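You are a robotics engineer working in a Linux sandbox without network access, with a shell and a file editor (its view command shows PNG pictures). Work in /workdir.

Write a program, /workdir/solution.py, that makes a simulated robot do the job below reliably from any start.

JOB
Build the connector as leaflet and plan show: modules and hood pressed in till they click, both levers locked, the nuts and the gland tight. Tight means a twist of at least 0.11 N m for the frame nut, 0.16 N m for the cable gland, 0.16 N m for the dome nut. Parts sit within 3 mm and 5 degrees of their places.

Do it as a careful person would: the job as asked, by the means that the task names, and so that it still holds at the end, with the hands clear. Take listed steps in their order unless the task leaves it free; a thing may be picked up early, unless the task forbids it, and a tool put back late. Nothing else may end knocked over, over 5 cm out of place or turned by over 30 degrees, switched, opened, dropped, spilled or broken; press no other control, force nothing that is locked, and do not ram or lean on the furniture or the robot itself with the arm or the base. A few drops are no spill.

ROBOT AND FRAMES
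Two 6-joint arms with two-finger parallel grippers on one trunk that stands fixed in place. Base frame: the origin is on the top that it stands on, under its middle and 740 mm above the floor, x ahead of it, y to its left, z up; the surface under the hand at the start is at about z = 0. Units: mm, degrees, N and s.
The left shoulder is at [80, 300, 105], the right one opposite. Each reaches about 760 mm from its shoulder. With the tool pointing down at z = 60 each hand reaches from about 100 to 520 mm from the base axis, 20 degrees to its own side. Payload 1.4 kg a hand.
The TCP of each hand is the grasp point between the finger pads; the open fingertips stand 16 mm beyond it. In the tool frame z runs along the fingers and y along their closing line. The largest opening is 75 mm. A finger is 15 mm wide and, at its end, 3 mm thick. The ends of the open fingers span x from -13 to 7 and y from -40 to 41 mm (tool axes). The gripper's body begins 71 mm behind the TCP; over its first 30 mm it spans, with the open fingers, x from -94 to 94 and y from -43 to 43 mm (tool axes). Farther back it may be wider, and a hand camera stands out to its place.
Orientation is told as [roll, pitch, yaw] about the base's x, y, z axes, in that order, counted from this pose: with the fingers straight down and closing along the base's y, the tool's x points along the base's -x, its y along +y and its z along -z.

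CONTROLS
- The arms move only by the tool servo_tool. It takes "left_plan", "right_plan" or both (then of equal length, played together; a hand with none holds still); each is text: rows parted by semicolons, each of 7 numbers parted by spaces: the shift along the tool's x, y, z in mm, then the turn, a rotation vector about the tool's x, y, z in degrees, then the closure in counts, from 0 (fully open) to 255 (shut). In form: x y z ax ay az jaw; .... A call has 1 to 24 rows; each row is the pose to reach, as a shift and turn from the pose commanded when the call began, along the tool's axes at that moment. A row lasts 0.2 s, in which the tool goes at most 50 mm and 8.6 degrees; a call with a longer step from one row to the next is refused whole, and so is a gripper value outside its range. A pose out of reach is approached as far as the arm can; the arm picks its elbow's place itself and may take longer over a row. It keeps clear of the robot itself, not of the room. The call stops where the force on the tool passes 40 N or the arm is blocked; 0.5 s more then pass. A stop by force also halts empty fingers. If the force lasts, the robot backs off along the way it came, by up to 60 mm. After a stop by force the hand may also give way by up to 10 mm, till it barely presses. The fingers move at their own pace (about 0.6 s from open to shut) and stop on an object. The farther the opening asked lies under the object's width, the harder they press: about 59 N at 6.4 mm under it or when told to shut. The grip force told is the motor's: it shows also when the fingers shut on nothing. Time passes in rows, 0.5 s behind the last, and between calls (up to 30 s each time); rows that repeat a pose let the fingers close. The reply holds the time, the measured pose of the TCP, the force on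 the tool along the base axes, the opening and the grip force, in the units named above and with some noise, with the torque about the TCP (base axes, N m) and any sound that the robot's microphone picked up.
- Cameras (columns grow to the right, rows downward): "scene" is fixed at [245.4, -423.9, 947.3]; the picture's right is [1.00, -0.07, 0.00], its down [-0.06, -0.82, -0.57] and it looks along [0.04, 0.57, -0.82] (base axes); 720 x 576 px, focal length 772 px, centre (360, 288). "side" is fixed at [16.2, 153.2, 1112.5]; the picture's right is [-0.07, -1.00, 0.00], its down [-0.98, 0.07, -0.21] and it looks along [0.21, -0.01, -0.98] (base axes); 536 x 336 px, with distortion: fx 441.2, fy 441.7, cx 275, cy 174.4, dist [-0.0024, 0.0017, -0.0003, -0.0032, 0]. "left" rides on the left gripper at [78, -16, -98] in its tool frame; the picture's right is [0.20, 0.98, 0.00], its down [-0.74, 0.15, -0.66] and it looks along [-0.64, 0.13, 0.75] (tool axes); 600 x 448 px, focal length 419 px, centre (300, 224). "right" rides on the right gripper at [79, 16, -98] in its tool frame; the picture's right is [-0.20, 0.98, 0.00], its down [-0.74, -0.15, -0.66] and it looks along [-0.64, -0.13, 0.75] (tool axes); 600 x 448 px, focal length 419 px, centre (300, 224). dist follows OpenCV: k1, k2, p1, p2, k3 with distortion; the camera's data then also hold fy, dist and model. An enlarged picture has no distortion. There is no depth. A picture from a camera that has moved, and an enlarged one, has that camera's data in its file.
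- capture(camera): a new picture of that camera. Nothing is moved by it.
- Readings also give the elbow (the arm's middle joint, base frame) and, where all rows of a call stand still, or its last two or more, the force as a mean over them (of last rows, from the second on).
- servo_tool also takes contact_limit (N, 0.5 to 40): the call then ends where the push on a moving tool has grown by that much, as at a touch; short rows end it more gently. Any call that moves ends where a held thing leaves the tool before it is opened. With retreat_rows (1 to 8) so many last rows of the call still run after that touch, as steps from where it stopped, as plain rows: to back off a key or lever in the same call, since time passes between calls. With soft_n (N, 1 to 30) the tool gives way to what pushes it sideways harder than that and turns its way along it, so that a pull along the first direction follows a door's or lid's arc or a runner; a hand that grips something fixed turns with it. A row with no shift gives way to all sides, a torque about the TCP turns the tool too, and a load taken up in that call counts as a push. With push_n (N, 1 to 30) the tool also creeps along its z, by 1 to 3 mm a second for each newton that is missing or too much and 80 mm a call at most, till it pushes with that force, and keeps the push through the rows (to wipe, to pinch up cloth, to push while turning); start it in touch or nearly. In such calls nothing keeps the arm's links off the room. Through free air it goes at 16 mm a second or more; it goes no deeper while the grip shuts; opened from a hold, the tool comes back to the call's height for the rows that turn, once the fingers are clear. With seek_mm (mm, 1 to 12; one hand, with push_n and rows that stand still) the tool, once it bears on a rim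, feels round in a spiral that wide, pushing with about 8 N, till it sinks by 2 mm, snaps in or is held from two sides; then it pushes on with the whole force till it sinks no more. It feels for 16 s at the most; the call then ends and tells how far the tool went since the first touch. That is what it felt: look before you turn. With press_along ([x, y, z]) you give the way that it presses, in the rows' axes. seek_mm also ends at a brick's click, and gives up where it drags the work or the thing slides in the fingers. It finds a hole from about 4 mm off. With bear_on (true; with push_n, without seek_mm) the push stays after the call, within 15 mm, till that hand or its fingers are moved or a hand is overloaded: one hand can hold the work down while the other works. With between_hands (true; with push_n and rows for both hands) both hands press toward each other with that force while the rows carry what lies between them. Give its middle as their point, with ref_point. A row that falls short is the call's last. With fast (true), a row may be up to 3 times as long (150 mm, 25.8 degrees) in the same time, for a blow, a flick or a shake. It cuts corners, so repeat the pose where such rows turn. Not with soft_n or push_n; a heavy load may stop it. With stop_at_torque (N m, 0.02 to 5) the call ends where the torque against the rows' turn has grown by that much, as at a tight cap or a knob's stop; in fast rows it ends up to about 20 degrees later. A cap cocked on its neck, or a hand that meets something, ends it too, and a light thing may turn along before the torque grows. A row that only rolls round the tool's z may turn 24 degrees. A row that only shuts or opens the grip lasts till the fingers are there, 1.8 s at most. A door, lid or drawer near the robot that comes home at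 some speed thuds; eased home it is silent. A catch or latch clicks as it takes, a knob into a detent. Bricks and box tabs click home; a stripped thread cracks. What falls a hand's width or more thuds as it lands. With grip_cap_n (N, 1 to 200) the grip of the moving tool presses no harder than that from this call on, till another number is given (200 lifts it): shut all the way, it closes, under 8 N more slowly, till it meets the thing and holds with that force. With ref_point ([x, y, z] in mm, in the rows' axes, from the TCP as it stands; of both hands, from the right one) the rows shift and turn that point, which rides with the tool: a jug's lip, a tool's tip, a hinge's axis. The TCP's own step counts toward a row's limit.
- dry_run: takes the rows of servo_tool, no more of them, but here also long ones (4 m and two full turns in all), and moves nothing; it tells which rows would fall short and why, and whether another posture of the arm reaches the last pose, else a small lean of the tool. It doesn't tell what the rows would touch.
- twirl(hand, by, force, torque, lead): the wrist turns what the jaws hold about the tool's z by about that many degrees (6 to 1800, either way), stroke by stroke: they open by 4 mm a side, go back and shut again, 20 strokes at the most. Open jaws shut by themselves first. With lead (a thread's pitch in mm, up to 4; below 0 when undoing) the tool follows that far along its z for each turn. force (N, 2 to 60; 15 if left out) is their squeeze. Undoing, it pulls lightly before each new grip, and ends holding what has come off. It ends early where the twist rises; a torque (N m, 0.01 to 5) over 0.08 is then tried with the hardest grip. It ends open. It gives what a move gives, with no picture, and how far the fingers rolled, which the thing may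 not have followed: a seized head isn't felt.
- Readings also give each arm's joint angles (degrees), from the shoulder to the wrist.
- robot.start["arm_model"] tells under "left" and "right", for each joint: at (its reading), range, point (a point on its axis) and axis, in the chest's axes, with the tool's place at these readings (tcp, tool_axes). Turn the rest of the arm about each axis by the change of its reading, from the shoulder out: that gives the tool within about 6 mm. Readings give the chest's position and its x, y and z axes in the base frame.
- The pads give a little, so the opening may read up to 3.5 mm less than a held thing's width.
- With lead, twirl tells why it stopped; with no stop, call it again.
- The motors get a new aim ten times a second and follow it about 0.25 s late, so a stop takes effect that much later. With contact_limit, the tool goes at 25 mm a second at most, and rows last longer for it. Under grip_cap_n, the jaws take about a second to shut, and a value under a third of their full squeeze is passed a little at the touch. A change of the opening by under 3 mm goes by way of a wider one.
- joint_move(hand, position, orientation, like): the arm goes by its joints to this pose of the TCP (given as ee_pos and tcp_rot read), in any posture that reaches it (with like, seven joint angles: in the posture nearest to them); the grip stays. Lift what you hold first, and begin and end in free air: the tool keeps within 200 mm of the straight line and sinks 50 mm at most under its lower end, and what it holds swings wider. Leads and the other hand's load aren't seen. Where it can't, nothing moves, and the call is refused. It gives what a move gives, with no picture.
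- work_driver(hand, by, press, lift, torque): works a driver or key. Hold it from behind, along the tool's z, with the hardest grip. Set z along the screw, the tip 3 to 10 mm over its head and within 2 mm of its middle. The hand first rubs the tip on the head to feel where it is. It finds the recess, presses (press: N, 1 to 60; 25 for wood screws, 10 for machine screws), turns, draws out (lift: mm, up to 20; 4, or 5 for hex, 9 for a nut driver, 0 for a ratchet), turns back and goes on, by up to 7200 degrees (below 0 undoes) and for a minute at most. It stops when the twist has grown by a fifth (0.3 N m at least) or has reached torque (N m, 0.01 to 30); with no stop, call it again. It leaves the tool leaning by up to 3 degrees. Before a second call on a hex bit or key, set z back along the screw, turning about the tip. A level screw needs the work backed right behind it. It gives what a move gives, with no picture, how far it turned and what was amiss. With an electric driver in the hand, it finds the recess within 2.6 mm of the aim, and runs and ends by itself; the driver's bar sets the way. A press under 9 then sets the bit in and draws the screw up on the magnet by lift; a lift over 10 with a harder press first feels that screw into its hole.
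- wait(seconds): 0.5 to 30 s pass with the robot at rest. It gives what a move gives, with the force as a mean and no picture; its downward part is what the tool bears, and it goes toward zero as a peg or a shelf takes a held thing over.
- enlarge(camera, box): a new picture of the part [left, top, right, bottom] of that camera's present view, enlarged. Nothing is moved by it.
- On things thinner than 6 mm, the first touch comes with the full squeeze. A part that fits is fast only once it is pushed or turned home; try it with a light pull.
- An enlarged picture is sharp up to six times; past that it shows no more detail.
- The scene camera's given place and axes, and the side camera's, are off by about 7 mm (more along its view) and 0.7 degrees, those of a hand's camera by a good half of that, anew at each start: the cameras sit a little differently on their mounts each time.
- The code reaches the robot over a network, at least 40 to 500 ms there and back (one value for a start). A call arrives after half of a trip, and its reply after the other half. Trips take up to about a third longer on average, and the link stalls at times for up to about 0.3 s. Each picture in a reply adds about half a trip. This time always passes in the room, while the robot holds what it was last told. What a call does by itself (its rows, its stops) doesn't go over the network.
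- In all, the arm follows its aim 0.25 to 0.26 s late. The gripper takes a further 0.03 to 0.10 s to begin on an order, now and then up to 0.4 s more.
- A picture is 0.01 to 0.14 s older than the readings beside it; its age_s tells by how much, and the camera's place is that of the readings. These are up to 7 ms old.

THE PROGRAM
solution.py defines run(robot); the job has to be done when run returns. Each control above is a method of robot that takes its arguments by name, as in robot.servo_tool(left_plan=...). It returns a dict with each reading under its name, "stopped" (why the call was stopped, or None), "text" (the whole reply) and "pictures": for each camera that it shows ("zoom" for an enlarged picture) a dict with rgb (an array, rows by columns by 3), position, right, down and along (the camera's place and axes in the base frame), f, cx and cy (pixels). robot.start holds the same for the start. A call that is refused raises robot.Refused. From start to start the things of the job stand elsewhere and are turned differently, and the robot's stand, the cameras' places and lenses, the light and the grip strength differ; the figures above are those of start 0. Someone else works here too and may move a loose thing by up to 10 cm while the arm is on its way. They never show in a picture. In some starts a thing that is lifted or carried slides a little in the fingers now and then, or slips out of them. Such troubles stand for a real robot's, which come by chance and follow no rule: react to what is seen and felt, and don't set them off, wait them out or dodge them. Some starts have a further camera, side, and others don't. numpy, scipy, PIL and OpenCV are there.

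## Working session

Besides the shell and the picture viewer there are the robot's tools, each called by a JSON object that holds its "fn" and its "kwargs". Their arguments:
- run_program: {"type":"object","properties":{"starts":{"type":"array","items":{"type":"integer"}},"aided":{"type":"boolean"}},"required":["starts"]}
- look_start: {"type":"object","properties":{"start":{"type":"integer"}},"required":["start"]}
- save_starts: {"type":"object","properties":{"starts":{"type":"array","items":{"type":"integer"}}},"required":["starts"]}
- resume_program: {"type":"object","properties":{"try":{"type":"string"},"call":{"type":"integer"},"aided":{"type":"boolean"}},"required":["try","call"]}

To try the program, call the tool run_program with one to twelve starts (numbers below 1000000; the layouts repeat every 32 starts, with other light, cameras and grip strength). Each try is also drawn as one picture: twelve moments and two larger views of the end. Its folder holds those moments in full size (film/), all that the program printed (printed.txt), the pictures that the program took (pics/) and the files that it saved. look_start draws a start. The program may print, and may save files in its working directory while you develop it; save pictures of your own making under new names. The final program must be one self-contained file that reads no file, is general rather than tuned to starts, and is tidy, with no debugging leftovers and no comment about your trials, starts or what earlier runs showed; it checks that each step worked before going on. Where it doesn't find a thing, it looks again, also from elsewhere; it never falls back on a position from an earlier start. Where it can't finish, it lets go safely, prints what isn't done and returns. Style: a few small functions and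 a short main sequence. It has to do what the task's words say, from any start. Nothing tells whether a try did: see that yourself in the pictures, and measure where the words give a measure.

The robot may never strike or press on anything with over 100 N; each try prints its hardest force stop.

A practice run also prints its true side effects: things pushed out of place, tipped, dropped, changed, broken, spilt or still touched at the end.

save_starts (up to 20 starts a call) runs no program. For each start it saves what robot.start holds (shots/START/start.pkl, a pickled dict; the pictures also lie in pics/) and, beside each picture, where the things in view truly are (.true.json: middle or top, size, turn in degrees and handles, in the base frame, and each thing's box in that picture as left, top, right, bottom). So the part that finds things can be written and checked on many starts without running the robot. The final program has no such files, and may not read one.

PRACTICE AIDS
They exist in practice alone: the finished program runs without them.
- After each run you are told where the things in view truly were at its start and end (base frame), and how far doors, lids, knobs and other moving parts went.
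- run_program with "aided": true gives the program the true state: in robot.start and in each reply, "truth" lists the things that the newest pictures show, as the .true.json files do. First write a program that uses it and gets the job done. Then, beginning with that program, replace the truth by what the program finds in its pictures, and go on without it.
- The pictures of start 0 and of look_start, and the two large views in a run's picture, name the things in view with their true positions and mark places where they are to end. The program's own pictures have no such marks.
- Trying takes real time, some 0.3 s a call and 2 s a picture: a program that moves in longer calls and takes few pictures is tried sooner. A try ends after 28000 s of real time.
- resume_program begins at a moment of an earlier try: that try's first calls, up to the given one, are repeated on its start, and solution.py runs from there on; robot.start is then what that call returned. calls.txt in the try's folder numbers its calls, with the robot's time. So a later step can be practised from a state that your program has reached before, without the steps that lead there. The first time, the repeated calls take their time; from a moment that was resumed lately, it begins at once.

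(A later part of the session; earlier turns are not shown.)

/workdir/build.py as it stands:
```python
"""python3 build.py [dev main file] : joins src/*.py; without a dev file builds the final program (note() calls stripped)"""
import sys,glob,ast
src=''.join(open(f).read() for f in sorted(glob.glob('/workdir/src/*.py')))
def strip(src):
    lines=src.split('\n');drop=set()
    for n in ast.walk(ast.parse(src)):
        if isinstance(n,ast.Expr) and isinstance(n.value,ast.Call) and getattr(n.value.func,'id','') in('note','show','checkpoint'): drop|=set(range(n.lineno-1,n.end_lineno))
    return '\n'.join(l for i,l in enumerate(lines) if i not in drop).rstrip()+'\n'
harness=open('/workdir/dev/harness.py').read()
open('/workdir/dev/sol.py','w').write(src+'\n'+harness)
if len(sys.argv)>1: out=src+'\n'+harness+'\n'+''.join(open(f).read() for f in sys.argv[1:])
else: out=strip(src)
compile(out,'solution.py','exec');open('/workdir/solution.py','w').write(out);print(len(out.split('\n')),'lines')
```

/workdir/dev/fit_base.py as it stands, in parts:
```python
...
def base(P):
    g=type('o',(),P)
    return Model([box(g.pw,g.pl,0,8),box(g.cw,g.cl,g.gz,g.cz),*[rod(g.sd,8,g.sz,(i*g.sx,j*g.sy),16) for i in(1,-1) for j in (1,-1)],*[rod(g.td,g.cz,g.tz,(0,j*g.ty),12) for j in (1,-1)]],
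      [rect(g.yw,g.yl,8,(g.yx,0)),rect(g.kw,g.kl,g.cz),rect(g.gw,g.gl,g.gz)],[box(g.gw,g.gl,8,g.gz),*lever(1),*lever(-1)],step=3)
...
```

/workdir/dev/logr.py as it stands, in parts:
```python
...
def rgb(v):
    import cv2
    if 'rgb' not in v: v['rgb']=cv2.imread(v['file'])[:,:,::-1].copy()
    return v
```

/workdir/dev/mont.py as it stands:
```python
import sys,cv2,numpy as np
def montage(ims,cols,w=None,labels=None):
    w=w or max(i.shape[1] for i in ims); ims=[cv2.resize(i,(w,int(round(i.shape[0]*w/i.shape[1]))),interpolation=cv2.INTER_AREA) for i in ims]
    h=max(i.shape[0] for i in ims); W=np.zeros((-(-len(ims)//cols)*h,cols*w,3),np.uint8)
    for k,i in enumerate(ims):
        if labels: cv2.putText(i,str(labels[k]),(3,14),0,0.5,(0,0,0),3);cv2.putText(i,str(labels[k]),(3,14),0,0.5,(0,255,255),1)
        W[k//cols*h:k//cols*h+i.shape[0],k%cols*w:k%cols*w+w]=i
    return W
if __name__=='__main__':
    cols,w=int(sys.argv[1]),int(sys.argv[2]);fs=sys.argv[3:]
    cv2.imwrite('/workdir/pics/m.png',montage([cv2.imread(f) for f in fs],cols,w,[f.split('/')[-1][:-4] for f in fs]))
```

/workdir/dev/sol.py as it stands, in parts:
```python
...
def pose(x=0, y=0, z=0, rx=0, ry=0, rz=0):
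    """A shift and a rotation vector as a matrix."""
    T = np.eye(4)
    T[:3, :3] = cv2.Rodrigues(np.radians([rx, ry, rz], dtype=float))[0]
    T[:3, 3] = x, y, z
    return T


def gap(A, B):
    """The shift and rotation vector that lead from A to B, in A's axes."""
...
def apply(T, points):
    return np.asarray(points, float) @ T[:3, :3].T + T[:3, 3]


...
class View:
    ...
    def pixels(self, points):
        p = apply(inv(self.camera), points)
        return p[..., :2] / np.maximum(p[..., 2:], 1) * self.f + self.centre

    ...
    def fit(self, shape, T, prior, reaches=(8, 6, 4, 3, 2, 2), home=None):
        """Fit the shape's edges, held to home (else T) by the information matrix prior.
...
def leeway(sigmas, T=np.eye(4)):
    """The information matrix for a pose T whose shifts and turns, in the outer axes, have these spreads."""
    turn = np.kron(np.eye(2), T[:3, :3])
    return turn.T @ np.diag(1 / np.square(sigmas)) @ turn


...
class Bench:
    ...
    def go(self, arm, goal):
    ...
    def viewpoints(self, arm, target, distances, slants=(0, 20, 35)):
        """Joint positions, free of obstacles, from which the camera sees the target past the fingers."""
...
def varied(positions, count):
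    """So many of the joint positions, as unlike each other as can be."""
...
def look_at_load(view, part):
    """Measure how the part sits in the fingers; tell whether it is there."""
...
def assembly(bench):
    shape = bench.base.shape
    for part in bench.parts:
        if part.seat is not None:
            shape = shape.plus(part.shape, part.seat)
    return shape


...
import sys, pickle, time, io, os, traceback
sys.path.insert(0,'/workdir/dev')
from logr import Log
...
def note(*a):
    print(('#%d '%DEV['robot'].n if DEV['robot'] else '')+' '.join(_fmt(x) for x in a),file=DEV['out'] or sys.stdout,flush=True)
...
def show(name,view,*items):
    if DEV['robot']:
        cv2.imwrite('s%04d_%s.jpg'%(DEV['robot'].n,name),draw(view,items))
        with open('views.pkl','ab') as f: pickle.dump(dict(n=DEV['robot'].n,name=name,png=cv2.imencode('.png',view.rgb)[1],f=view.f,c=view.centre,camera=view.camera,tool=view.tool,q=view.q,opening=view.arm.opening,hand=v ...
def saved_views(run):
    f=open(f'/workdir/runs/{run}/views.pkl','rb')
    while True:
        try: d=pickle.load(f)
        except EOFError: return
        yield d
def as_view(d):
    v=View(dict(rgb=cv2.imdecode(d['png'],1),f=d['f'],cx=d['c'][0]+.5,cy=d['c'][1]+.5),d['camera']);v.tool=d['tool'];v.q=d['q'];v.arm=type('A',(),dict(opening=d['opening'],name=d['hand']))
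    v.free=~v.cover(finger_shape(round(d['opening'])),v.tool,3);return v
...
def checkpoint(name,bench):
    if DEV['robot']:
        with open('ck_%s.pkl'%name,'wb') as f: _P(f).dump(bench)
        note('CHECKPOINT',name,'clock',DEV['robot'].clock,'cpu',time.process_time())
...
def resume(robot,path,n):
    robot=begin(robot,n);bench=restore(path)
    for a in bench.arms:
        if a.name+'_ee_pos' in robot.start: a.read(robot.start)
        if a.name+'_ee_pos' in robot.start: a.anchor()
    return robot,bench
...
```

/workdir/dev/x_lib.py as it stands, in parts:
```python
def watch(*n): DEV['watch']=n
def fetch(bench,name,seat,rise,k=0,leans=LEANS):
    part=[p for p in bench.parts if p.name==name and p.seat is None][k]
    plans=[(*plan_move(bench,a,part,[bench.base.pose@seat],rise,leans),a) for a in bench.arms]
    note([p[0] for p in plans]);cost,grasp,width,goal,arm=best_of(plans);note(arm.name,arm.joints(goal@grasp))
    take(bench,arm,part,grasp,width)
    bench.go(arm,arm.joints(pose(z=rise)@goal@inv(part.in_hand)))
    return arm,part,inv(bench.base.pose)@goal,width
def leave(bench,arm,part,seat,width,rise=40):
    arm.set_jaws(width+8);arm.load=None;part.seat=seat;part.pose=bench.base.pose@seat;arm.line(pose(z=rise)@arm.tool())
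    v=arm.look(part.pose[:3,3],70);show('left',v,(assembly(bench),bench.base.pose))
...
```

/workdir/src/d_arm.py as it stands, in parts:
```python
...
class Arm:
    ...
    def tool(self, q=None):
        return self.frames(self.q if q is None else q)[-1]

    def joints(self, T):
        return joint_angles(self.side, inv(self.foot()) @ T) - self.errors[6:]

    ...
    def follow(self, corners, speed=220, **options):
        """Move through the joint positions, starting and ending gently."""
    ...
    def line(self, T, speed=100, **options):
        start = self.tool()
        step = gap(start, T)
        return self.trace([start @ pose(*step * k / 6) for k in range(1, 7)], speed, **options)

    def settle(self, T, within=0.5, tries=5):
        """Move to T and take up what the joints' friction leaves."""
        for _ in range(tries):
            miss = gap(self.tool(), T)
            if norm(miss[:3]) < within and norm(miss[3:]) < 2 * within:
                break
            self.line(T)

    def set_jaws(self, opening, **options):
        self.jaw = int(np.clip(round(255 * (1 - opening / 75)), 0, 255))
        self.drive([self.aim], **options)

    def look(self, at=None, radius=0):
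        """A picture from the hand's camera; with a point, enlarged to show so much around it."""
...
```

```bash
cd /workdir && cut -c1-230 runs/027_start2/dbg.txt | grep -v "'T': \[\]}" ; cd runs/027_start2; python3 ../../dev/mont.py 4 400 s*.jpg
```

```text
#413 [np.float64(3.377162255527833), inf]
#413 left [40.3 2.79 107.7 68.2 90.8 -51.6]
#416 part air module 0.70 [3.02 -0.77 1.31 0.11 0.33 0.04]
#423 grasp miss [0.02 0.29 -0.33 -0.08 0.09 -0.07] [-0.50 0.40 -0.70]
#424 gripped 30.10 30.60 [-0.06 0.23 0.27 -0.08 0.09 -0.07] [-0.90 0.60 1.40]
#425 drive 3 {} [347.0 340.7 72.6] [-0.40 -0.70 -1.30] 30.10 {'T': [(346, 340, 61, 125, 0)]}
#426 drive 9 {} [283.9 157.9 136.1] [3.10 -1.40 3.30] 30.10 {'T': [(282, 162, 124, 89, 1)]}
#427 load air module 0.77 [0.18 0.31 0.17 -0.11 0.43 0.09] 30.10
#427 work 0.72 [1.37 0.36 0.54 -0.40 0.50 0.23] part is at [-3.23 -1.14 36.5 0.17 0.44 -0.19]
#428 drive 2 {} [282.2 161.4 111.3] [1.50 -0.70 1.10] 30.10 {'T': [(280, 165, 99, 89, 1)]}
#429 drive 1 {} [282.0 161.1 110.9] [-0.10 0.50 -1.10] 30.10 {'T': [(281, 165, 99, 90, 1)]}
#430 drive 1 {} [283.3 161.0 112.5] [-0.20 -0.20 -0.30] 30.10 {'T': [(282, 164, 101, 90, 1)]}
#431 load air module 0.73 [-0.02 -0.02 0.05 -0.06 0.07 0.01] 30.10
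#431 work 0.69 [2.07 0.35 0.42 -0.37 0.62 0.34] part is at [-0.23 -0.41 13.2 -0.15 -0.20 0.08]
#433 drive 3 {'push_n': 6, 'seek_mm': 4} [283.8 160.9 104.5] [-2.00 -0.30 9.10] 30.10 {'the left tool went since the first touch': [-0.3, -0.2, -1.4], 'T': [(283, 165, 93, 90, 3)]}
#435 drive 1 {} [283.9 161.5 104.8] [0.20 -0.30 0.40] 38.00 {'T': [(282, 165, 91, 90, 3)]}
#436 drive 1 {} [281.8 161.1 122.6] [-3.10 3.00 -2.60] 38.00 {'T': [(282, 165, 91, 90, 3)]}
#437 drive 1 {} [282.3 160.8 122.6] [-1.30 0.50 0.40] 29.80 {'T': [(282, 165, 91, 90, 5)]}
#439 drive 3 {'push_n': 18} [282.6 160.4 115.5] [2.90 -2.60 8.20] 29.80 {'T': [(282, 165, 84, 90, 5)]}
#441 drive 8 {'push_n': 18} [281.8 160.9 114.4] [-0.10 -2.20 16.3] 29.80 {'T': [(282, 165, 84, 90, 6)]}
#443 drive 1 {} [281.7 160.9 115.3] [-0.40 0.10 1.20] 29.80 {'T': [(282, 165, 84, 90, 6)]}
#444 drive 3 {} [280.8 161.2 152.9] [-1.90 2.10 -1.90] 29.80 {'T': [(281, 166, 121, 90, 6)]}
#445 CHECKPOINT mod2 clock 855.60 cpu 6.18
#445 [np.float64(2.1385511702873883), inf]
#445 left [36.0 -0.82 108.7 70.9 90.8 -55.8]
#446 drive 1 {} [281.7 161.7 153.9] [-0.20 1.00 -0.90] 74.60 {'T': [(363, 460, 33, -97, 0)]}
#447 drive 24 {} [367.1 462.5 128.8] [-4.60 -3.00 -2.30] 74.60 {'T': [(363, 460, 33, -97, 0)]}
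#448 drive 2 {} [362.6 460.2 89.4] [-3.40 -2.10 -1.50] 74.60 {'T': [(363, 460, 33, -97, 0)]}
#449 part hood 0.69 [1.93 -2.78 2.05 -0.05 -0.07 0.41]
#450 drive 1 {} [362.8 459.4 89.6] [0.10 -0.10 0.10] 61.70 {'T': [(363, 460, 33, -97, 0)]}
#451 drive 1 {} [361.7 461.8 83.4] [-0.80 -1.50 2.40] 61.70 {'T': [(363, 460, 33, -97, 0)]}
#452 drive 2 {} [361.4 462.2 54.8] [-0.50 -1.70 1.20] 61.70 {'T': [(363, 460, 33, -97, 0)]}
#453 drive 1 {} [360.8 461.3 43.9] [0.60 0.10 0.00] 61.70 {'T': [(363, 460, 33, -97, 0)]}
#454 drive 1 {} [360.8 461.7 43.7] [-0.60 -1.00 0.60] 61.70 {'T': [(363, 460, 33, -97, 0)]}
#455 drive 1 {} [360.8 461.5 43.9] [-0.60 -1.40 -1.80] 61.70 {'T': [(363, 460, 33, -97, 0)]}
#456 drive 1 {} [362.3 462.6 44.0] [0.20 1.20 0.60] 61.70 {'T': [(363, 460, 33, -97, 0)]}
#457 drive 1 {} [360.8 461.9 43.3] [0.40 0.80 1.10] 61.70 {'T': [(363, 460, 33, -97, 0)]}
#457 grasp miss [-0.14 -0.46 -1.11 0.03 0.05 0.16] [0.40 0.80 1.10]
#458 drive 1 {} [360.7 461.5 43.3] [-1.10 -0.70 0.20] 50.90 {'T': [(363, 460, 33, -97, 0)]}
#458 gripped 50.90 50.20 [-0.54 -0.51 -1.10 0.13 -0.05 0.06] [-1.10 -0.70 0.20]
#459 drive 3 {} [360.8 462.3 82.3] [-2.40 -2.50 -4.70] 50.90 {'T': [(364, 461, 71, -97, 1)]}
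#460 drive 24 {} [284.0 198.1 210.6] [2.80 -1.70 0.80] 50.90 {'T': [(283, 199, 198, 97, 14)]}
#461 drive 4 {} [283.0 184.5 152.2] [0.20 -0.10 -2.30] 50.90 {'T': [(281, 187, 140, 90, 0)]}
#462 load hood 0.68 [0.10 0.42 0.30 -0.08 0.22 -0.07] 50.90
#462 work 0.87 [-0.62 0.85 -0.10 0.02 -0.01 0.06] part is at [-1.06 -1.97 43.0 -0.35 1.00 -0.01]
#463 drive 1 {} [284.2 185.9 145.0] [4.80 -2.60 0.20] 50.90 {'T': [(282, 187, 133, 90, 1)]}
#464 drive 1 {} [282.6 186.0 146.0] [4.10 -1.70 -0.90] 50.90 {'T': [(281, 188, 134, 90, 1)]}
#465 drive 1 {} [283.0 186.3 147.2] [-2.50 3.10 -5.80] 50.90 {'T': [(281, 189, 135, 90, 1)]}
#466 load hood 0.68 [0.04 0.03 0.02 -0.04 -0.05 0.01] 50.90
#466 work 0.87 [-0.50 0.73 -0.05 -0.00 -0.00 -0.04] part is at [-0.34 0.31 37.8 0.02 -0.16 -0.12]
#467 drive 1 {} [283.7 186.3 148.6] [-0.50 0.90 -3.10] 50.90 {'T': [(282, 188, 137, 90, 1)]}
#468 drive 1 {} [283.8 186.1 148.6] [0.30 0.20 -2.50] 50.90 {'T': [(282, 188, 137, 90, 1)]}
#469 drive 1 {} [283.8 185.8 147.2] [0.70 0.50 -2.60] 50.90 {'T': [(282, 188, 135, 90, 1)]}
#469 CHECKPOINT hood clock 890.70 cpu 11.23
#470 drive 1 {} [282.1 185.0 136.3] [0.10 0.60 -2.10] 50.90 {'T': [(280, 187, 124, 90, 0)]}
#471 drive 1 {} [282.7 184.8 127.8] [0.30 0.00 -1.50] 50.90 {'T': [(281, 187, 116, 90, 0)]}
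#472 drive 1 {} [282.6 184.9 121.8] [1.20 -0.30 0.40] 50.90 {'T': [(280, 187, 110, 90, 0)]}
#473 drive 1 {} [282.4 184.6 121.7] [4.00 -3.10 6.60] 50.90 {'T': [(280, 187, 110, 90, 1)]}
#474 drive 1 {} [282.5 185.3 121.7] [3.80 -4.50 8.80] 50.90 {'T': [(280, 187, 110, 90, 1)]}
#475 drive 1 {} [282.1 185.4 121.6] [1.60 -4.10 12.4] 50.90 {'T': [(280, 187, 110, 90, 1)]}
#476 drive 1 {} [281.7 185.4 121.6] [1.20 -2.10 14.7] 50.90 {'T': [(280, 187, 110, 90, 2)]}
#477 drive 1 {} [281.6 185.3 121.5] [1.90 -2.90 16.8] 50.90 {'T': [(280, 187, 110, 90, 2)]}
#478 drive 1 {} [281.5 185.6 121.0] [1.00 -3.70 20.6] 50.90 {'T': [(279, 188, 110, 90, 2)]}
#479 drive 1 {} [281.3 185.7 120.9] [0.30 -3.50 23.3] 50.90 {'T': [(279, 188, 111, 90, 2)]}
#480 drive 1 {} [280.1 186.4 119.6] [-0.70 -2.90 25.8] 50.90 {'T': [(279, 188, 111, 90, 3)]}
#481 drive 1 {} [279.9 186.3 116.9] [-1.00 -2.40 28.6] 50.90 {'T': [(279, 188, 111, 90, 3)]}
#482 drive 1 {} [279.9 186.3 116.4] [-1.70 -2.80 33.4] 51.00 {'T': [(279, 188, 111, 90, 3)]}
```

View /workdir/pics/m.png

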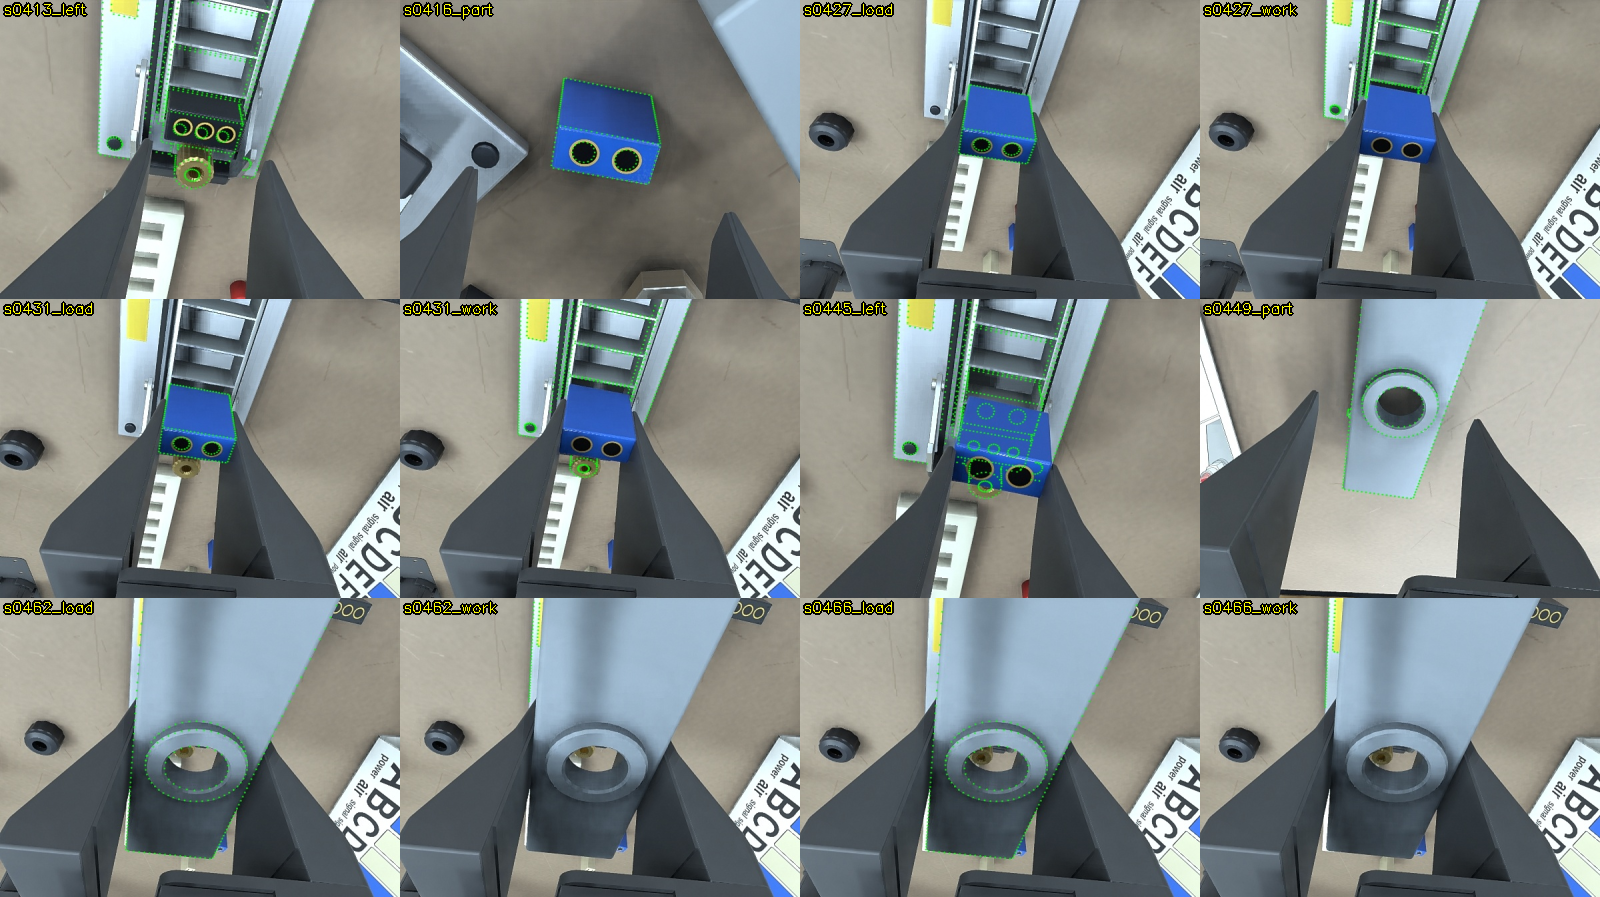

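```bash
cd /workdir && cat >> dev/x_lib.py <<'E'
def see_work(bench,arm,view):
    work=assembly(bench)
    T,share,_=view.fit(work,bench.base.pose,leeway((3,3,2,.6,.6,.6)),(12,8,6,4,3,2,2));note('work',share,gap(bench.base.pose,T));show('work',view,(work,T));return T
E
cat > dev/m_x.py <<'E'
def run(robot):
    robot,bench=resume(robot,'/workdir/runs/027_start2/ck_mod2.pkl',435)
    try:
        arm=bench.arms[0];watch('air');arm.jaw=126
        T=arm.tool();T[2,3]=96+16;arm.line(pose(z=22)@T);arm.set_jaws(0);arm.settle(pose(z=20)@T,.7)
        arm.line(pose(z=-45)@T,50,contact_limit=22);arm.line(pose(z=35)@T);watch('hood')
        arm,part,seat,width=fetch(bench,'hood',pose(0,0,66),45)
        T=bench.base.pose@seat@inv(part.in_hand)
        arm.settle(pose(-70,0,42)@T,2);v=arm.look();look_at_load(v,part);W=see_work(bench,arm,v)
        arm.settle(pose(70,0,42)@T,2);v=arm.look();look_at_load(v,part);W2=see_work(bench,arm,v)
        T=W@pose(*gap(W,W2)/2)@seat@inv(part.in_hand)
        arm.settle(pose(z=38)@T,1);arm.settle(pose(z=18)@T,.5)
        bench.tmp=(arm,part,seat,width,T);checkpoint('hood',bench)
        arm.line(pose(z=3)@T,30);arm.settle(pose(z=3)@T,.5,2)
        trim=arm.aim-arm.q
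        for h in (0,-3,-6,-9,-12,-16,-22,-28,-34,-40,-48,-56): 
            arm.follow([arm.joints(pose(z=h)@T)+trim])
            if arm.force[2]>30: break
    except Exception: traceback.print_exc(file=sys.stdout)
E
python3 build.py dev/x_lib.py dev/m_x.py
```

```text
999 lines
```

{"fn": "resume_program", "kwargs": {"try": "027_start2", "call": 435, "aided": true}}

```text
start 2: the program ran to its end; ended at 907 s after 50 calls; force stops 0; side effects: conn hood is still touched; picture: runs/028_start2/film.png
truly, at the start (base frame, mm): module frame middle [154.0, 510.0, 11.0], turned -153.0 degrees; sealing bung middle [360.0, -59.0, 20.0], turned 168.0 degrees; frame nut middle [150.0, 201.0, 13.0], turned -148.0 degrees; frame nut middle [262.0, 372.0, 13.0], turned -77.0 degrees; power module middle [189.0, 132.0, 18.0], turned 57.0 degrees; air module middle [346.0, 340.0, 18.0], turned 125.0 degrees; signal module middle [466.0, -124.0, 18.0], turned -35.0 degrees; signal module middle [343.0, -200.0, 18.0], turned -15.0 degrees; air module middle [371.0, -112.0, 18.0], turned -104.0 degrees; power module middle [381.0, 228.0, 18.0], turned -90.0 degrees; connector hood middle [363.0, 460.0, 33.0], turned -97.0 degrees; cable gland middle [428.0, 298.0, 16.0], turned 140.0 degrees; dome nut middle [139.0, 35.0, 11.0], turned -68.0 degrees; left locking lever middle [283.0, 279.0, 41.0], turned to 35.0 degrees (shut 0.0, open 35.0); leaflet middle [582.0, 404.0, 133.0], turned -95.0 degrees; right locking lever middle [283.0, 101.0, 41.0], turned to 35.0 degrees (shut 0.0, open 35.0)
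truly, at the end (base frame, mm): module frame middle [283.0, 190.0, 67.0], turned 90.0 degrees; sealing bung middle [360.0, -59.0, 20.0], turned 168.0 degrees; frame nut middle [283.0, 127.0, 83.0], turned 141.0 degrees; power module middle [283.0, 148.0, 78.0], turned 89.0 degrees; air module middle [283.0, 165.0, 78.0], turned 90.0 degrees; signal module middle [466.0, -124.0, 18.0], turned -35.0 degrees; signal module middle [343.0, -200.0, 18.0], turned -15.0 degrees; air module middle [371.0, -112.0, 18.0], turned -104.0 degrees; power module middle [381.0, 228.0, 18.0], turned -90.0 degrees; connector hood middle [283.0, 190.0, 91.0], turned 90.0 degrees; cable gland middle [428.0, 298.0, 16.0], turned 140.0 degrees; dome nut middle [139.0, 35.0, 11.0], turned -68.0 degrees; left locking lever middle [283.0, 279.0, 41.0], turned to 35.0 degrees (shut 0.0, open 35.0); right locking lever middle [283.0, 101.0, 41.0], turned to 35.0 degrees (shut 0.0, open 35.0); module holder middle [263.0, -65.0, 9.0], turned -90.0 degrees; leaflet middle [582.0, 404.0, 133.0], turned -95.0 degrees
truly, parts that move: left locking lever turns from 0 (shut) to 35 (open) degrees: 35 at the start, 35 to 35 on the way, 35 at the end; right locking lever turns from 0 (shut) to 35 (open) degrees: 35 at the start, 35 to 35 on the way, 35 at the end
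```

```bash
cd /workdir && cut -c1-290 runs/028_start2/dbg.txt | grep -v "(363, 460, 33" ; cd runs/028_start2; python3 ../../dev/mont.py 2 600 s*work.jpg
```

```text
#438 drive 2 {} [283.5 161.2 133.8] [-2.10 1.50 -1.60] 37.90 {'T': [(282, 165, 91, 89, 3)]}
#439 drive 1 {} [283.5 161.4 134.7] [0.30 0.50 -0.50] 0.00 {'T': [(282, 165, 91, 89, 3)]}
#440 drive 1 {} [283.9 162.0 133.5] [0.80 0.20 -0.20] 0.00 {'T': [(282, 165, 91, 89, 3)]}
#441 drive 9 {'contact_limit': 22} [284.1 163.3 115.4] [-1.10 -0.50 1.40] 0.00 {'stopped': 'stopped in row 8 (left hand): the force on the tool changed by as much as was asked; the commanded pose now li', 'heard': 'snap', 'T': [(283, 165, 78, 90, 0)]}
#443 drive 2 {} [283.6 163.7 147.7] [-1.90 1.70 -1.50] 0.00 {'T': [(283, 165, 78, 90, 0)]}
#443 [np.float64(2.1385511702873883), inf]
#443 left [36.0 -0.82 108.7 70.9 90.8 -55.8]
#447 part hood 0.68 [1.92 -2.88 2.48 -0.10 -0.09 0.42]
#455 grasp miss [-0.19 -1.17 -0.22 0.11 -0.29 0.05] [-4.00 -3.10 -1.10]
#456 gripped 50.50 50.20 [-0.14 -0.78 -0.12 0.11 -0.19 0.05] [-1.60 -1.60 0.00]
#457 drive 3 {} [360.3 462.8 81.7] [1.60 2.50 -3.20] 50.50 {'T': [(363, 462, 69, -97, 1)]}
#458 drive 24 {} [284.2 197.9 212.0] [0.70 0.60 -3.50] 50.50 {'T': [(284, 198, 198, 97, 15)]}
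#459 drive 4 {} [282.9 184.5 153.0] [0.90 -0.80 -1.40] 50.50 {'T': [(280, 186, 139, 90, 1)]}
#460 drive 6 {} [216.4 185.3 151.0] [1.20 -0.40 -1.80] 50.50 {'T': [(215, 188, 137, 90, 1)]}
#461 drive 1 {} [213.9 186.6 152.9] [0.60 -1.00 -1.20] 50.50 {'T': [(213, 189, 139, 90, 1)]}
#462 load hood 0.68 [0.16 0.23 -0.39 -0.04 0.50 0.01] 50.50
#462 work 0.78 [0.23 1.45 0.60 -0.20 0.20 -0.06]
#463 drive 9 {} [353.1 185.1 151.7] [-2.20 1.20 -4.20] 50.50 {'T': [(351, 186, 138, 90, 1)]}
#464 drive 1 {} [354.8 183.8 152.6] [-5.40 2.00 -7.10] 50.50 {'T': [(353, 185, 139, 90, 0)]}
#465 load hood 0.70 [0.08 -0.25 -0.09 0.04 -0.10 0.03] 50.50
#465 work 0.63 [1.97 3.45 1.21 -0.08 -0.52 0.33]
#466 drive 6 {} [285.9 187.9 150.5] [3.70 -4.10 -0.30] 50.50 {'T': [(284, 190, 137, 90, 1)]}
#467 drive 1 {} [284.2 187.9 150.1] [1.80 -0.40 -1.40] 50.50 {'T': [(282, 190, 136, 90, 1)]}
#468 drive 1 {} [283.8 187.6 129.7] [1.30 -1.80 -0.50] 50.50 {'T': [(282, 190, 116, 90, 1)]}
#469 drive 1 {} [284.1 188.4 129.9] [0.10 -0.30 -3.10] 50.50 {'T': [(282, 190, 116, 90, 1)]}
#470 drive 1 {} [285.0 188.2 130.6] [-0.30 1.00 -3.20] 50.50 {'T': [(283, 190, 117, 90, 1)]}
#471 drive 1 {} [285.0 188.1 130.6] [-0.60 0.10 -3.60] 50.50 {'T': [(283, 190, 117, 90, 1)]}
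#472 drive 1 {} [285.4 188.0 130.6] [2.20 -1.30 -0.90] 50.50 {'T': [(283, 190, 117, 90, 1)]}
#472 CHECKPOINT hood clock 895.30 cpu 4.18
#473 drive 3 {} [284.6 188.0 115.5] [0.90 -0.60 -1.70] 50.50 {'T': [(283, 190, 102, 90, 1)]}
#474 drive 1 {} [284.8 187.1 113.1] [-0.10 -0.50 -2.00] 50.50 {'T': [(283, 190, 99, 90, 1)]}
#475 drive 1 {} [284.0 187.7 109.4] [-0.20 1.00 -2.90] 50.50 {'T': [(282, 190, 96, 90, 1)]}
#476 drive 1 {} [284.5 188.1 106.7] [-0.40 -0.50 -1.60] 50.50 {'T': [(282, 190, 93, 90, 1)]}
#477 drive 1 {} [284.4 187.8 105.2] [1.10 -0.80 -0.20] 50.50 {'heard': 'snap', 'T': [(282, 190, 91, 90, 1)]}
#478 drive 1 {} [284.6 188.0 105.1] [1.30 -0.50 2.90] 50.50 {'T': [(282, 190, 91, 90, 1)]}
#479 drive 1 {} [284.5 187.9 104.9] [5.10 -3.30 6.90] 50.50 {'T': [(282, 190, 91, 90, 1)]}
#480 drive 1 {} [284.2 187.1 104.3] [6.60 -4.50 11.3] 50.60 {'T': [(282, 190, 91, 90, 1)]}
#481 drive 1 {} [284.5 187.5 103.9] [5.80 -3.50 15.6] 50.60 {'T': [(282, 190, 91, 90, 1)]}
#482 drive 1 {} [284.4 187.2 103.3] [5.00 -3.80 20.8] 50.60 {'T': [(283, 190, 91, 90, 1)]}
#483 drive 1 {} [284.7 187.7 101.7] [3.30 -4.20 23.1] 51.20 {'T': [(283, 190, 91, 90, 0)]}
#484 drive 1 {} [283.6 188.2 99.8] [3.00 -2.70 28.0] 51.40 {'T': [(283, 190, 91, 90, 0)]}
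#485 drive 1 {} [283.6 188.4 97.4] [3.20 -3.20 31.7] 51.90 {'T': [(283, 190, 91, 90, 0)]}
```

View /workdir/pics/m.png

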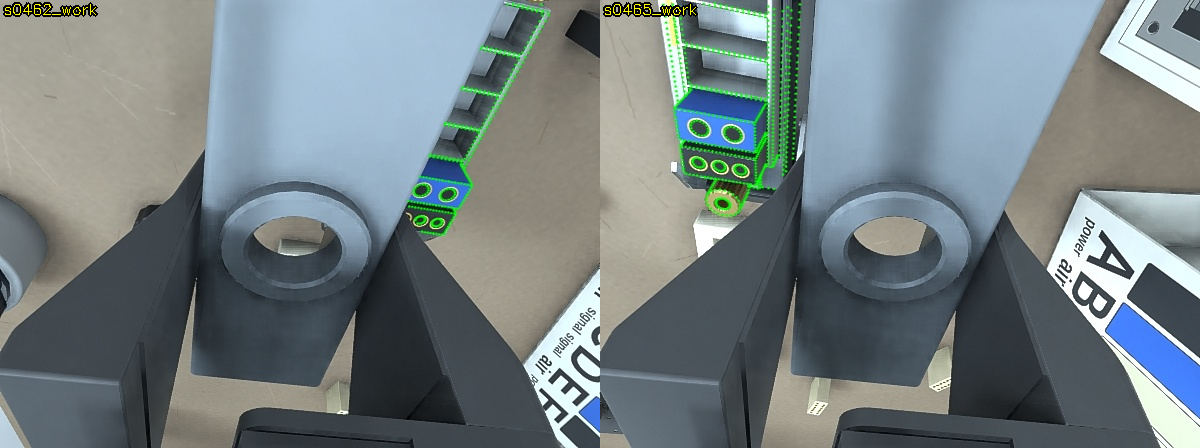

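```bash
cd /workdir && cat > dev/m_x.py <<'E'
def run(robot):
    robot,bench=resume(robot,'/workdir/runs/028_start2/ck_hood.pkl',479)
    try:
        arm,part,seat,width,T=bench.tmp;watch('hood')
        leave(bench,arm,part,pose(z=-7.5)@seat,width);arm.set_jaws(0);checkpoint('hooded',bench)
        for side in (1,-1):
            c=apply(bench.base.pose,(0,side*85,45))
            st=varied(list(bench.viewpoints(arm,c,(170,220),(30,50,65))),6)
            for q in st:
                try: bench.go(arm,q)
                except Trouble as e: note(e);continue
                v=arm.look();W=see_work(bench,arm,v);v=arm.look(c,65);show('lever',v,(assembly(bench),W))
    except Exception: traceback.print_exc(file=sys.stdout)
E
python3 build.py dev/x_lib.py dev/m_x.py
```

```text
993 lines
```

{"fn": "resume_program", "kwargs": {"try": "028_start2", "call": 479, "aided": true}}

```text
start 2: the program ran to its end; ended at 991 s after 47 calls; force stops 0; side effects: none; picture: runs/029_start2/film.png
truly, at the start (base frame, mm): module frame middle [154.0, 510.0, 11.0], turned -153.0 degrees; sealing bung middle [360.0, -59.0, 20.0], turned 168.0 degrees; frame nut middle [150.0, 201.0, 13.0], turned -148.0 degrees; frame nut middle [262.0, 372.0, 13.0], turned -77.0 degrees; power module middle [189.0, 132.0, 18.0], turned 57.0 degrees; air module middle [346.0, 340.0, 18.0], turned 125.0 degrees; signal module middle [466.0, -124.0, 18.0], turned -35.0 degrees; signal module middle [343.0, -200.0, 18.0], turned -15.0 degrees; air module middle [371.0, -112.0, 18.0], turned -104.0 degrees; power module middle [381.0, 228.0, 18.0], turned -90.0 degrees; connector hood middle [363.0, 460.0, 33.0], turned -97.0 degrees; cable gland middle [428.0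, 298.0, 16.0], turned 140.0 degrees; dome nut middle [139.0, 35.0, 11.0], turned -68.0 degrees; left locking lever middle [283.0, 279.0, 41.0], turned to 35.0 degrees (shut 0.0, open 35.0); leaflet middle [582.0, 404.0, 133.0], turned -95.0 degrees; right locking lever middle [283.0, 101.0, 41.0], turned to 35.0 degrees (shut 0.0, open 35.0)
truly, at the end (base frame, mm): module frame middle [283.0, 190.0, 67.0], turned 90.0 degrees; sealing bung middle [360.0, -59.0, 20.0], turned 168.0 degrees; signal module middle [466.0, -124.0, 18.0], turned -35.0 degrees; signal module middle [343.0, -200.0, 18.0], turned -15.0 degrees; air module middle [371.0, -112.0, 18.0], turned -104.0 degrees; connector hood middle [283.0, 190.0, 91.0], turned 90.0 degrees; cable gland middle [428.0, 298.0, 16.0], turned 140.0 degrees; dome nut middle [139.0, 35.0, 11.0], turned -68.0 degrees; right locking lever middle [283.0, 101.0, 41.0], turned to 35.0 degrees (shut 0.0, open 35.0); module holder middle [263.0, -65.0, 9.0], turned -90.0 degrees; left locking lever middle [283.0, 279.0, 41.0], turned to 35.0 degrees (shut 0.0, open 35.0); module plan middle [595.0, -15.0, 89.0], turned -82.0 degrees
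truly, parts that move: left locking lever turns from 0 (shut) to 35 (open) degrees: 35 at the start, 35 to 35 on the way, 35 at the end; right locking lever turns from 0 (shut) to 35 (open) degrees: 35 at the start, 35 to 35 on the way, 35 at the end
```

```bash
cd /workdir && cut -c1-190 runs/029_start2/dbg.txt | grep -v "drive" ; cd runs/029_start2; python3 ../../dev/mont.py 4 450 s*lever.jpg
```

```text
#485 CHECKPOINT hooded clock 907.10 cpu 1.76
#488 work 0.81 [0.21 1.80 3.66 -0.00 0.54 0.55]
#492 work 0.60 [-1.61 3.17 1.17 0.00 0.66 0.31]
#495 work 0.65 [-2.61 0.57 1.54 -0.20 0.60 -0.01]
#498 work 0.55 [0.05 2.04 1.61 -0.05 0.34 0.36]
#502 work 0.72 [0.29 2.62 3.36 0.07 0.44 0.57]
#506 work 0.51 [-1.38 0.93 2.47 -0.31 0.61 0.04]
#509 work 0.60 [-0.31 4.03 1.91 0.32 0.03 0.21]
#512 work 0.70 [-0.71 1.73 -0.04 0.91 -0.10 0.41]
#516 work 0.53 [0.06 0.44 0.18 0.03 0.25 -0.03]
#519 work 0.67 [0.16 1.53 1.34 0.24 0.56 0.26]
#522 work 0.70 [0.67 1.49 1.32 0.18 0.56 0.42]
#525 work 0.62 [-0.86 2.46 0.78 0.23 0.43 0.57]
```

View /workdir/pics/m.png

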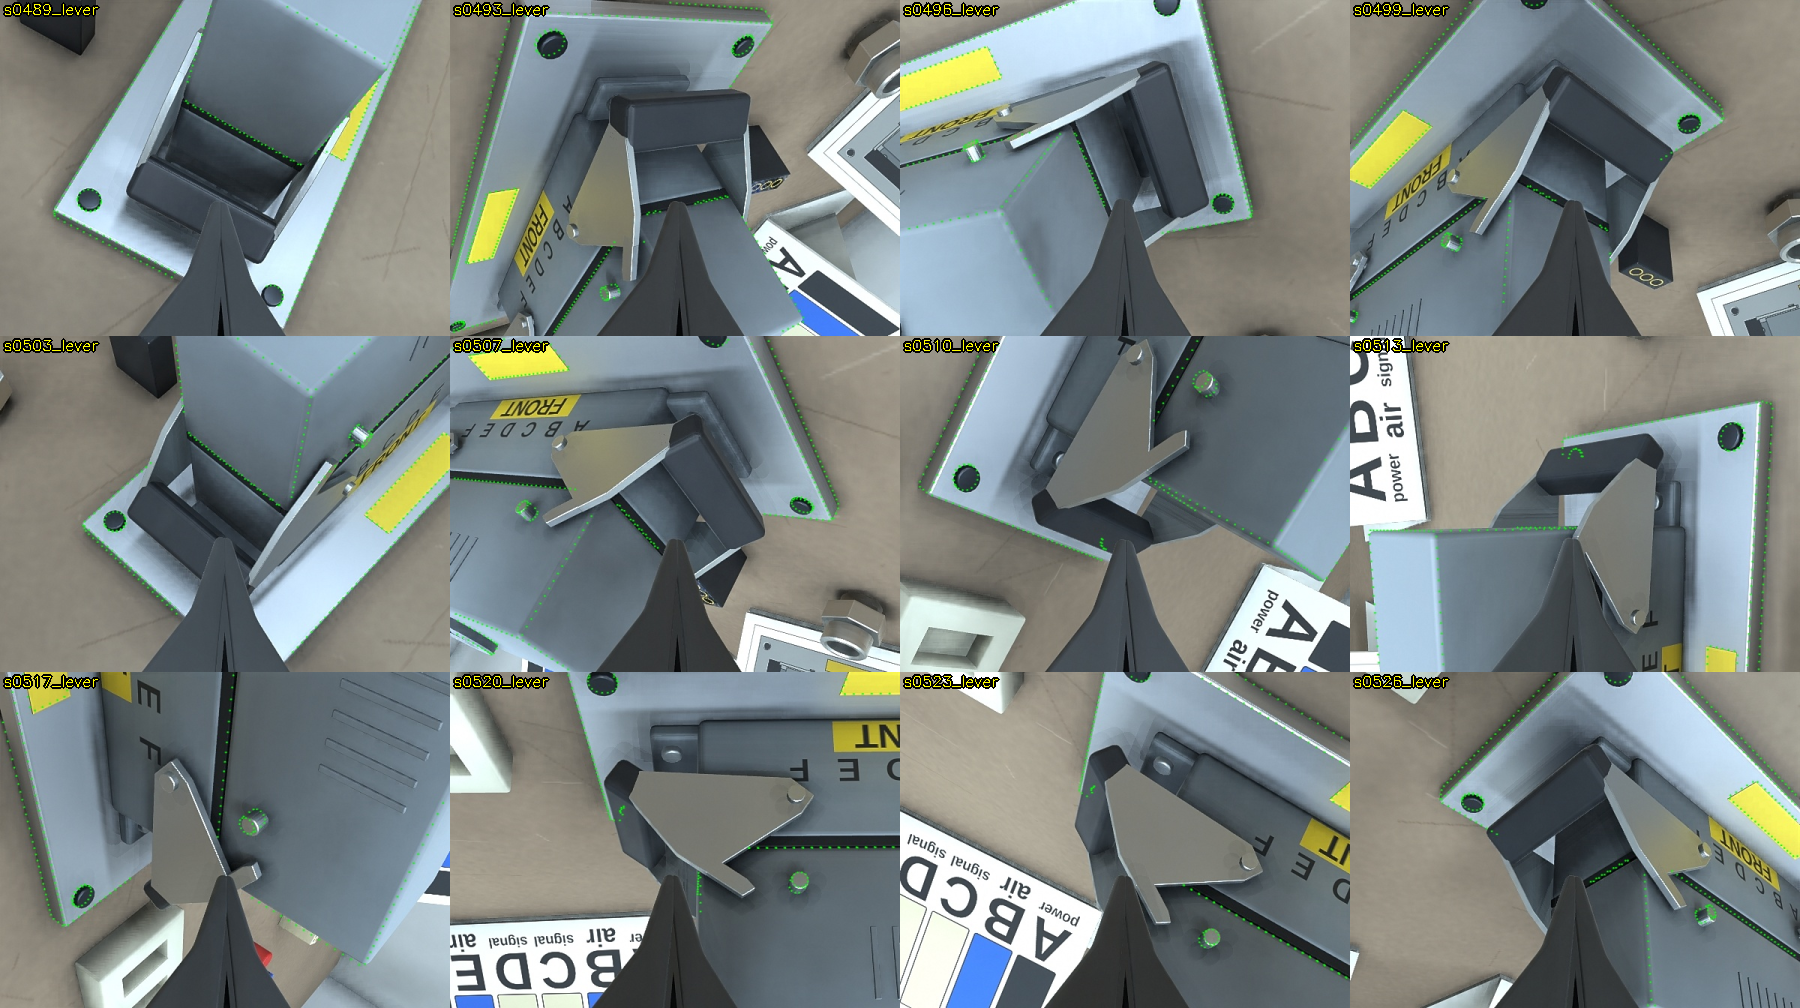

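```bash
cd /workdir && cat > dev/rect.py <<'E'
import sys;sys.path.insert(0,'/workdir/dev')
from sol import *
def rectify(d,O,U,V,ur,vr,s=8,T=None):
    v=as_view(d);T=d['poses'][0] if T is None else T
    us=np.arange(*ur,1/s);vs=np.arange(vr[1],vr[0],-1/s)
    P=np.array(O)+us[None,:,None]*np.array(U)+vs[:,None,None]*np.array(V)
    im=cv2.remap(v.rgb[:,:,::-1].copy(),np.float32(v.pixels(apply(T,P))),None,cv2.INTER_CUBIC)
    for u in range(int(np.ceil(ur[0]/10))*10,int(ur[1]),10):
        x=int((u-ur[0])*s);cv2.line(im,(x,0),(x,im.shape[0]),(0,255,255),1);cv2.putText(im,str(u),(x+2,12),0,.4,(0,0,255))
    for w in range(int(np.ceil(vr[0]/10))*10,int(vr[1]),10):
        y=int((vr[1]-w)*s);cv2.line(im,(0,y),(im.shape[1],y),(0,255,255),1);cv2.putText(im,str(w),(2,y-2),0,.4,(0,0,255))
    return im
E
python3 - <<'E'
import sys;sys.path.insert(0,'/workdir/dev')
from rect import *
V={d['n']:d for d in saved_views('029_start2') if d['name']=='lever'}
ims=[rectify(V[n],(-30,0,0),(0,s,0),(0,0,1),(30,120),(10,90),6) for n,s in((520,-1),(523,-1),(507,1))]
ims2=[rectify(V[n],(0,0,z),(0,s,0),(1,0,0),(30,120),(-40,40),6) for n,s,z in((489,1,43),(496,1,43),(499,1,43))]
cv2.imwrite('pics/m.png',np.vstack([np.hstack(ims),np.hstack(ims2)]))
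E
```

```text
(no output)
```

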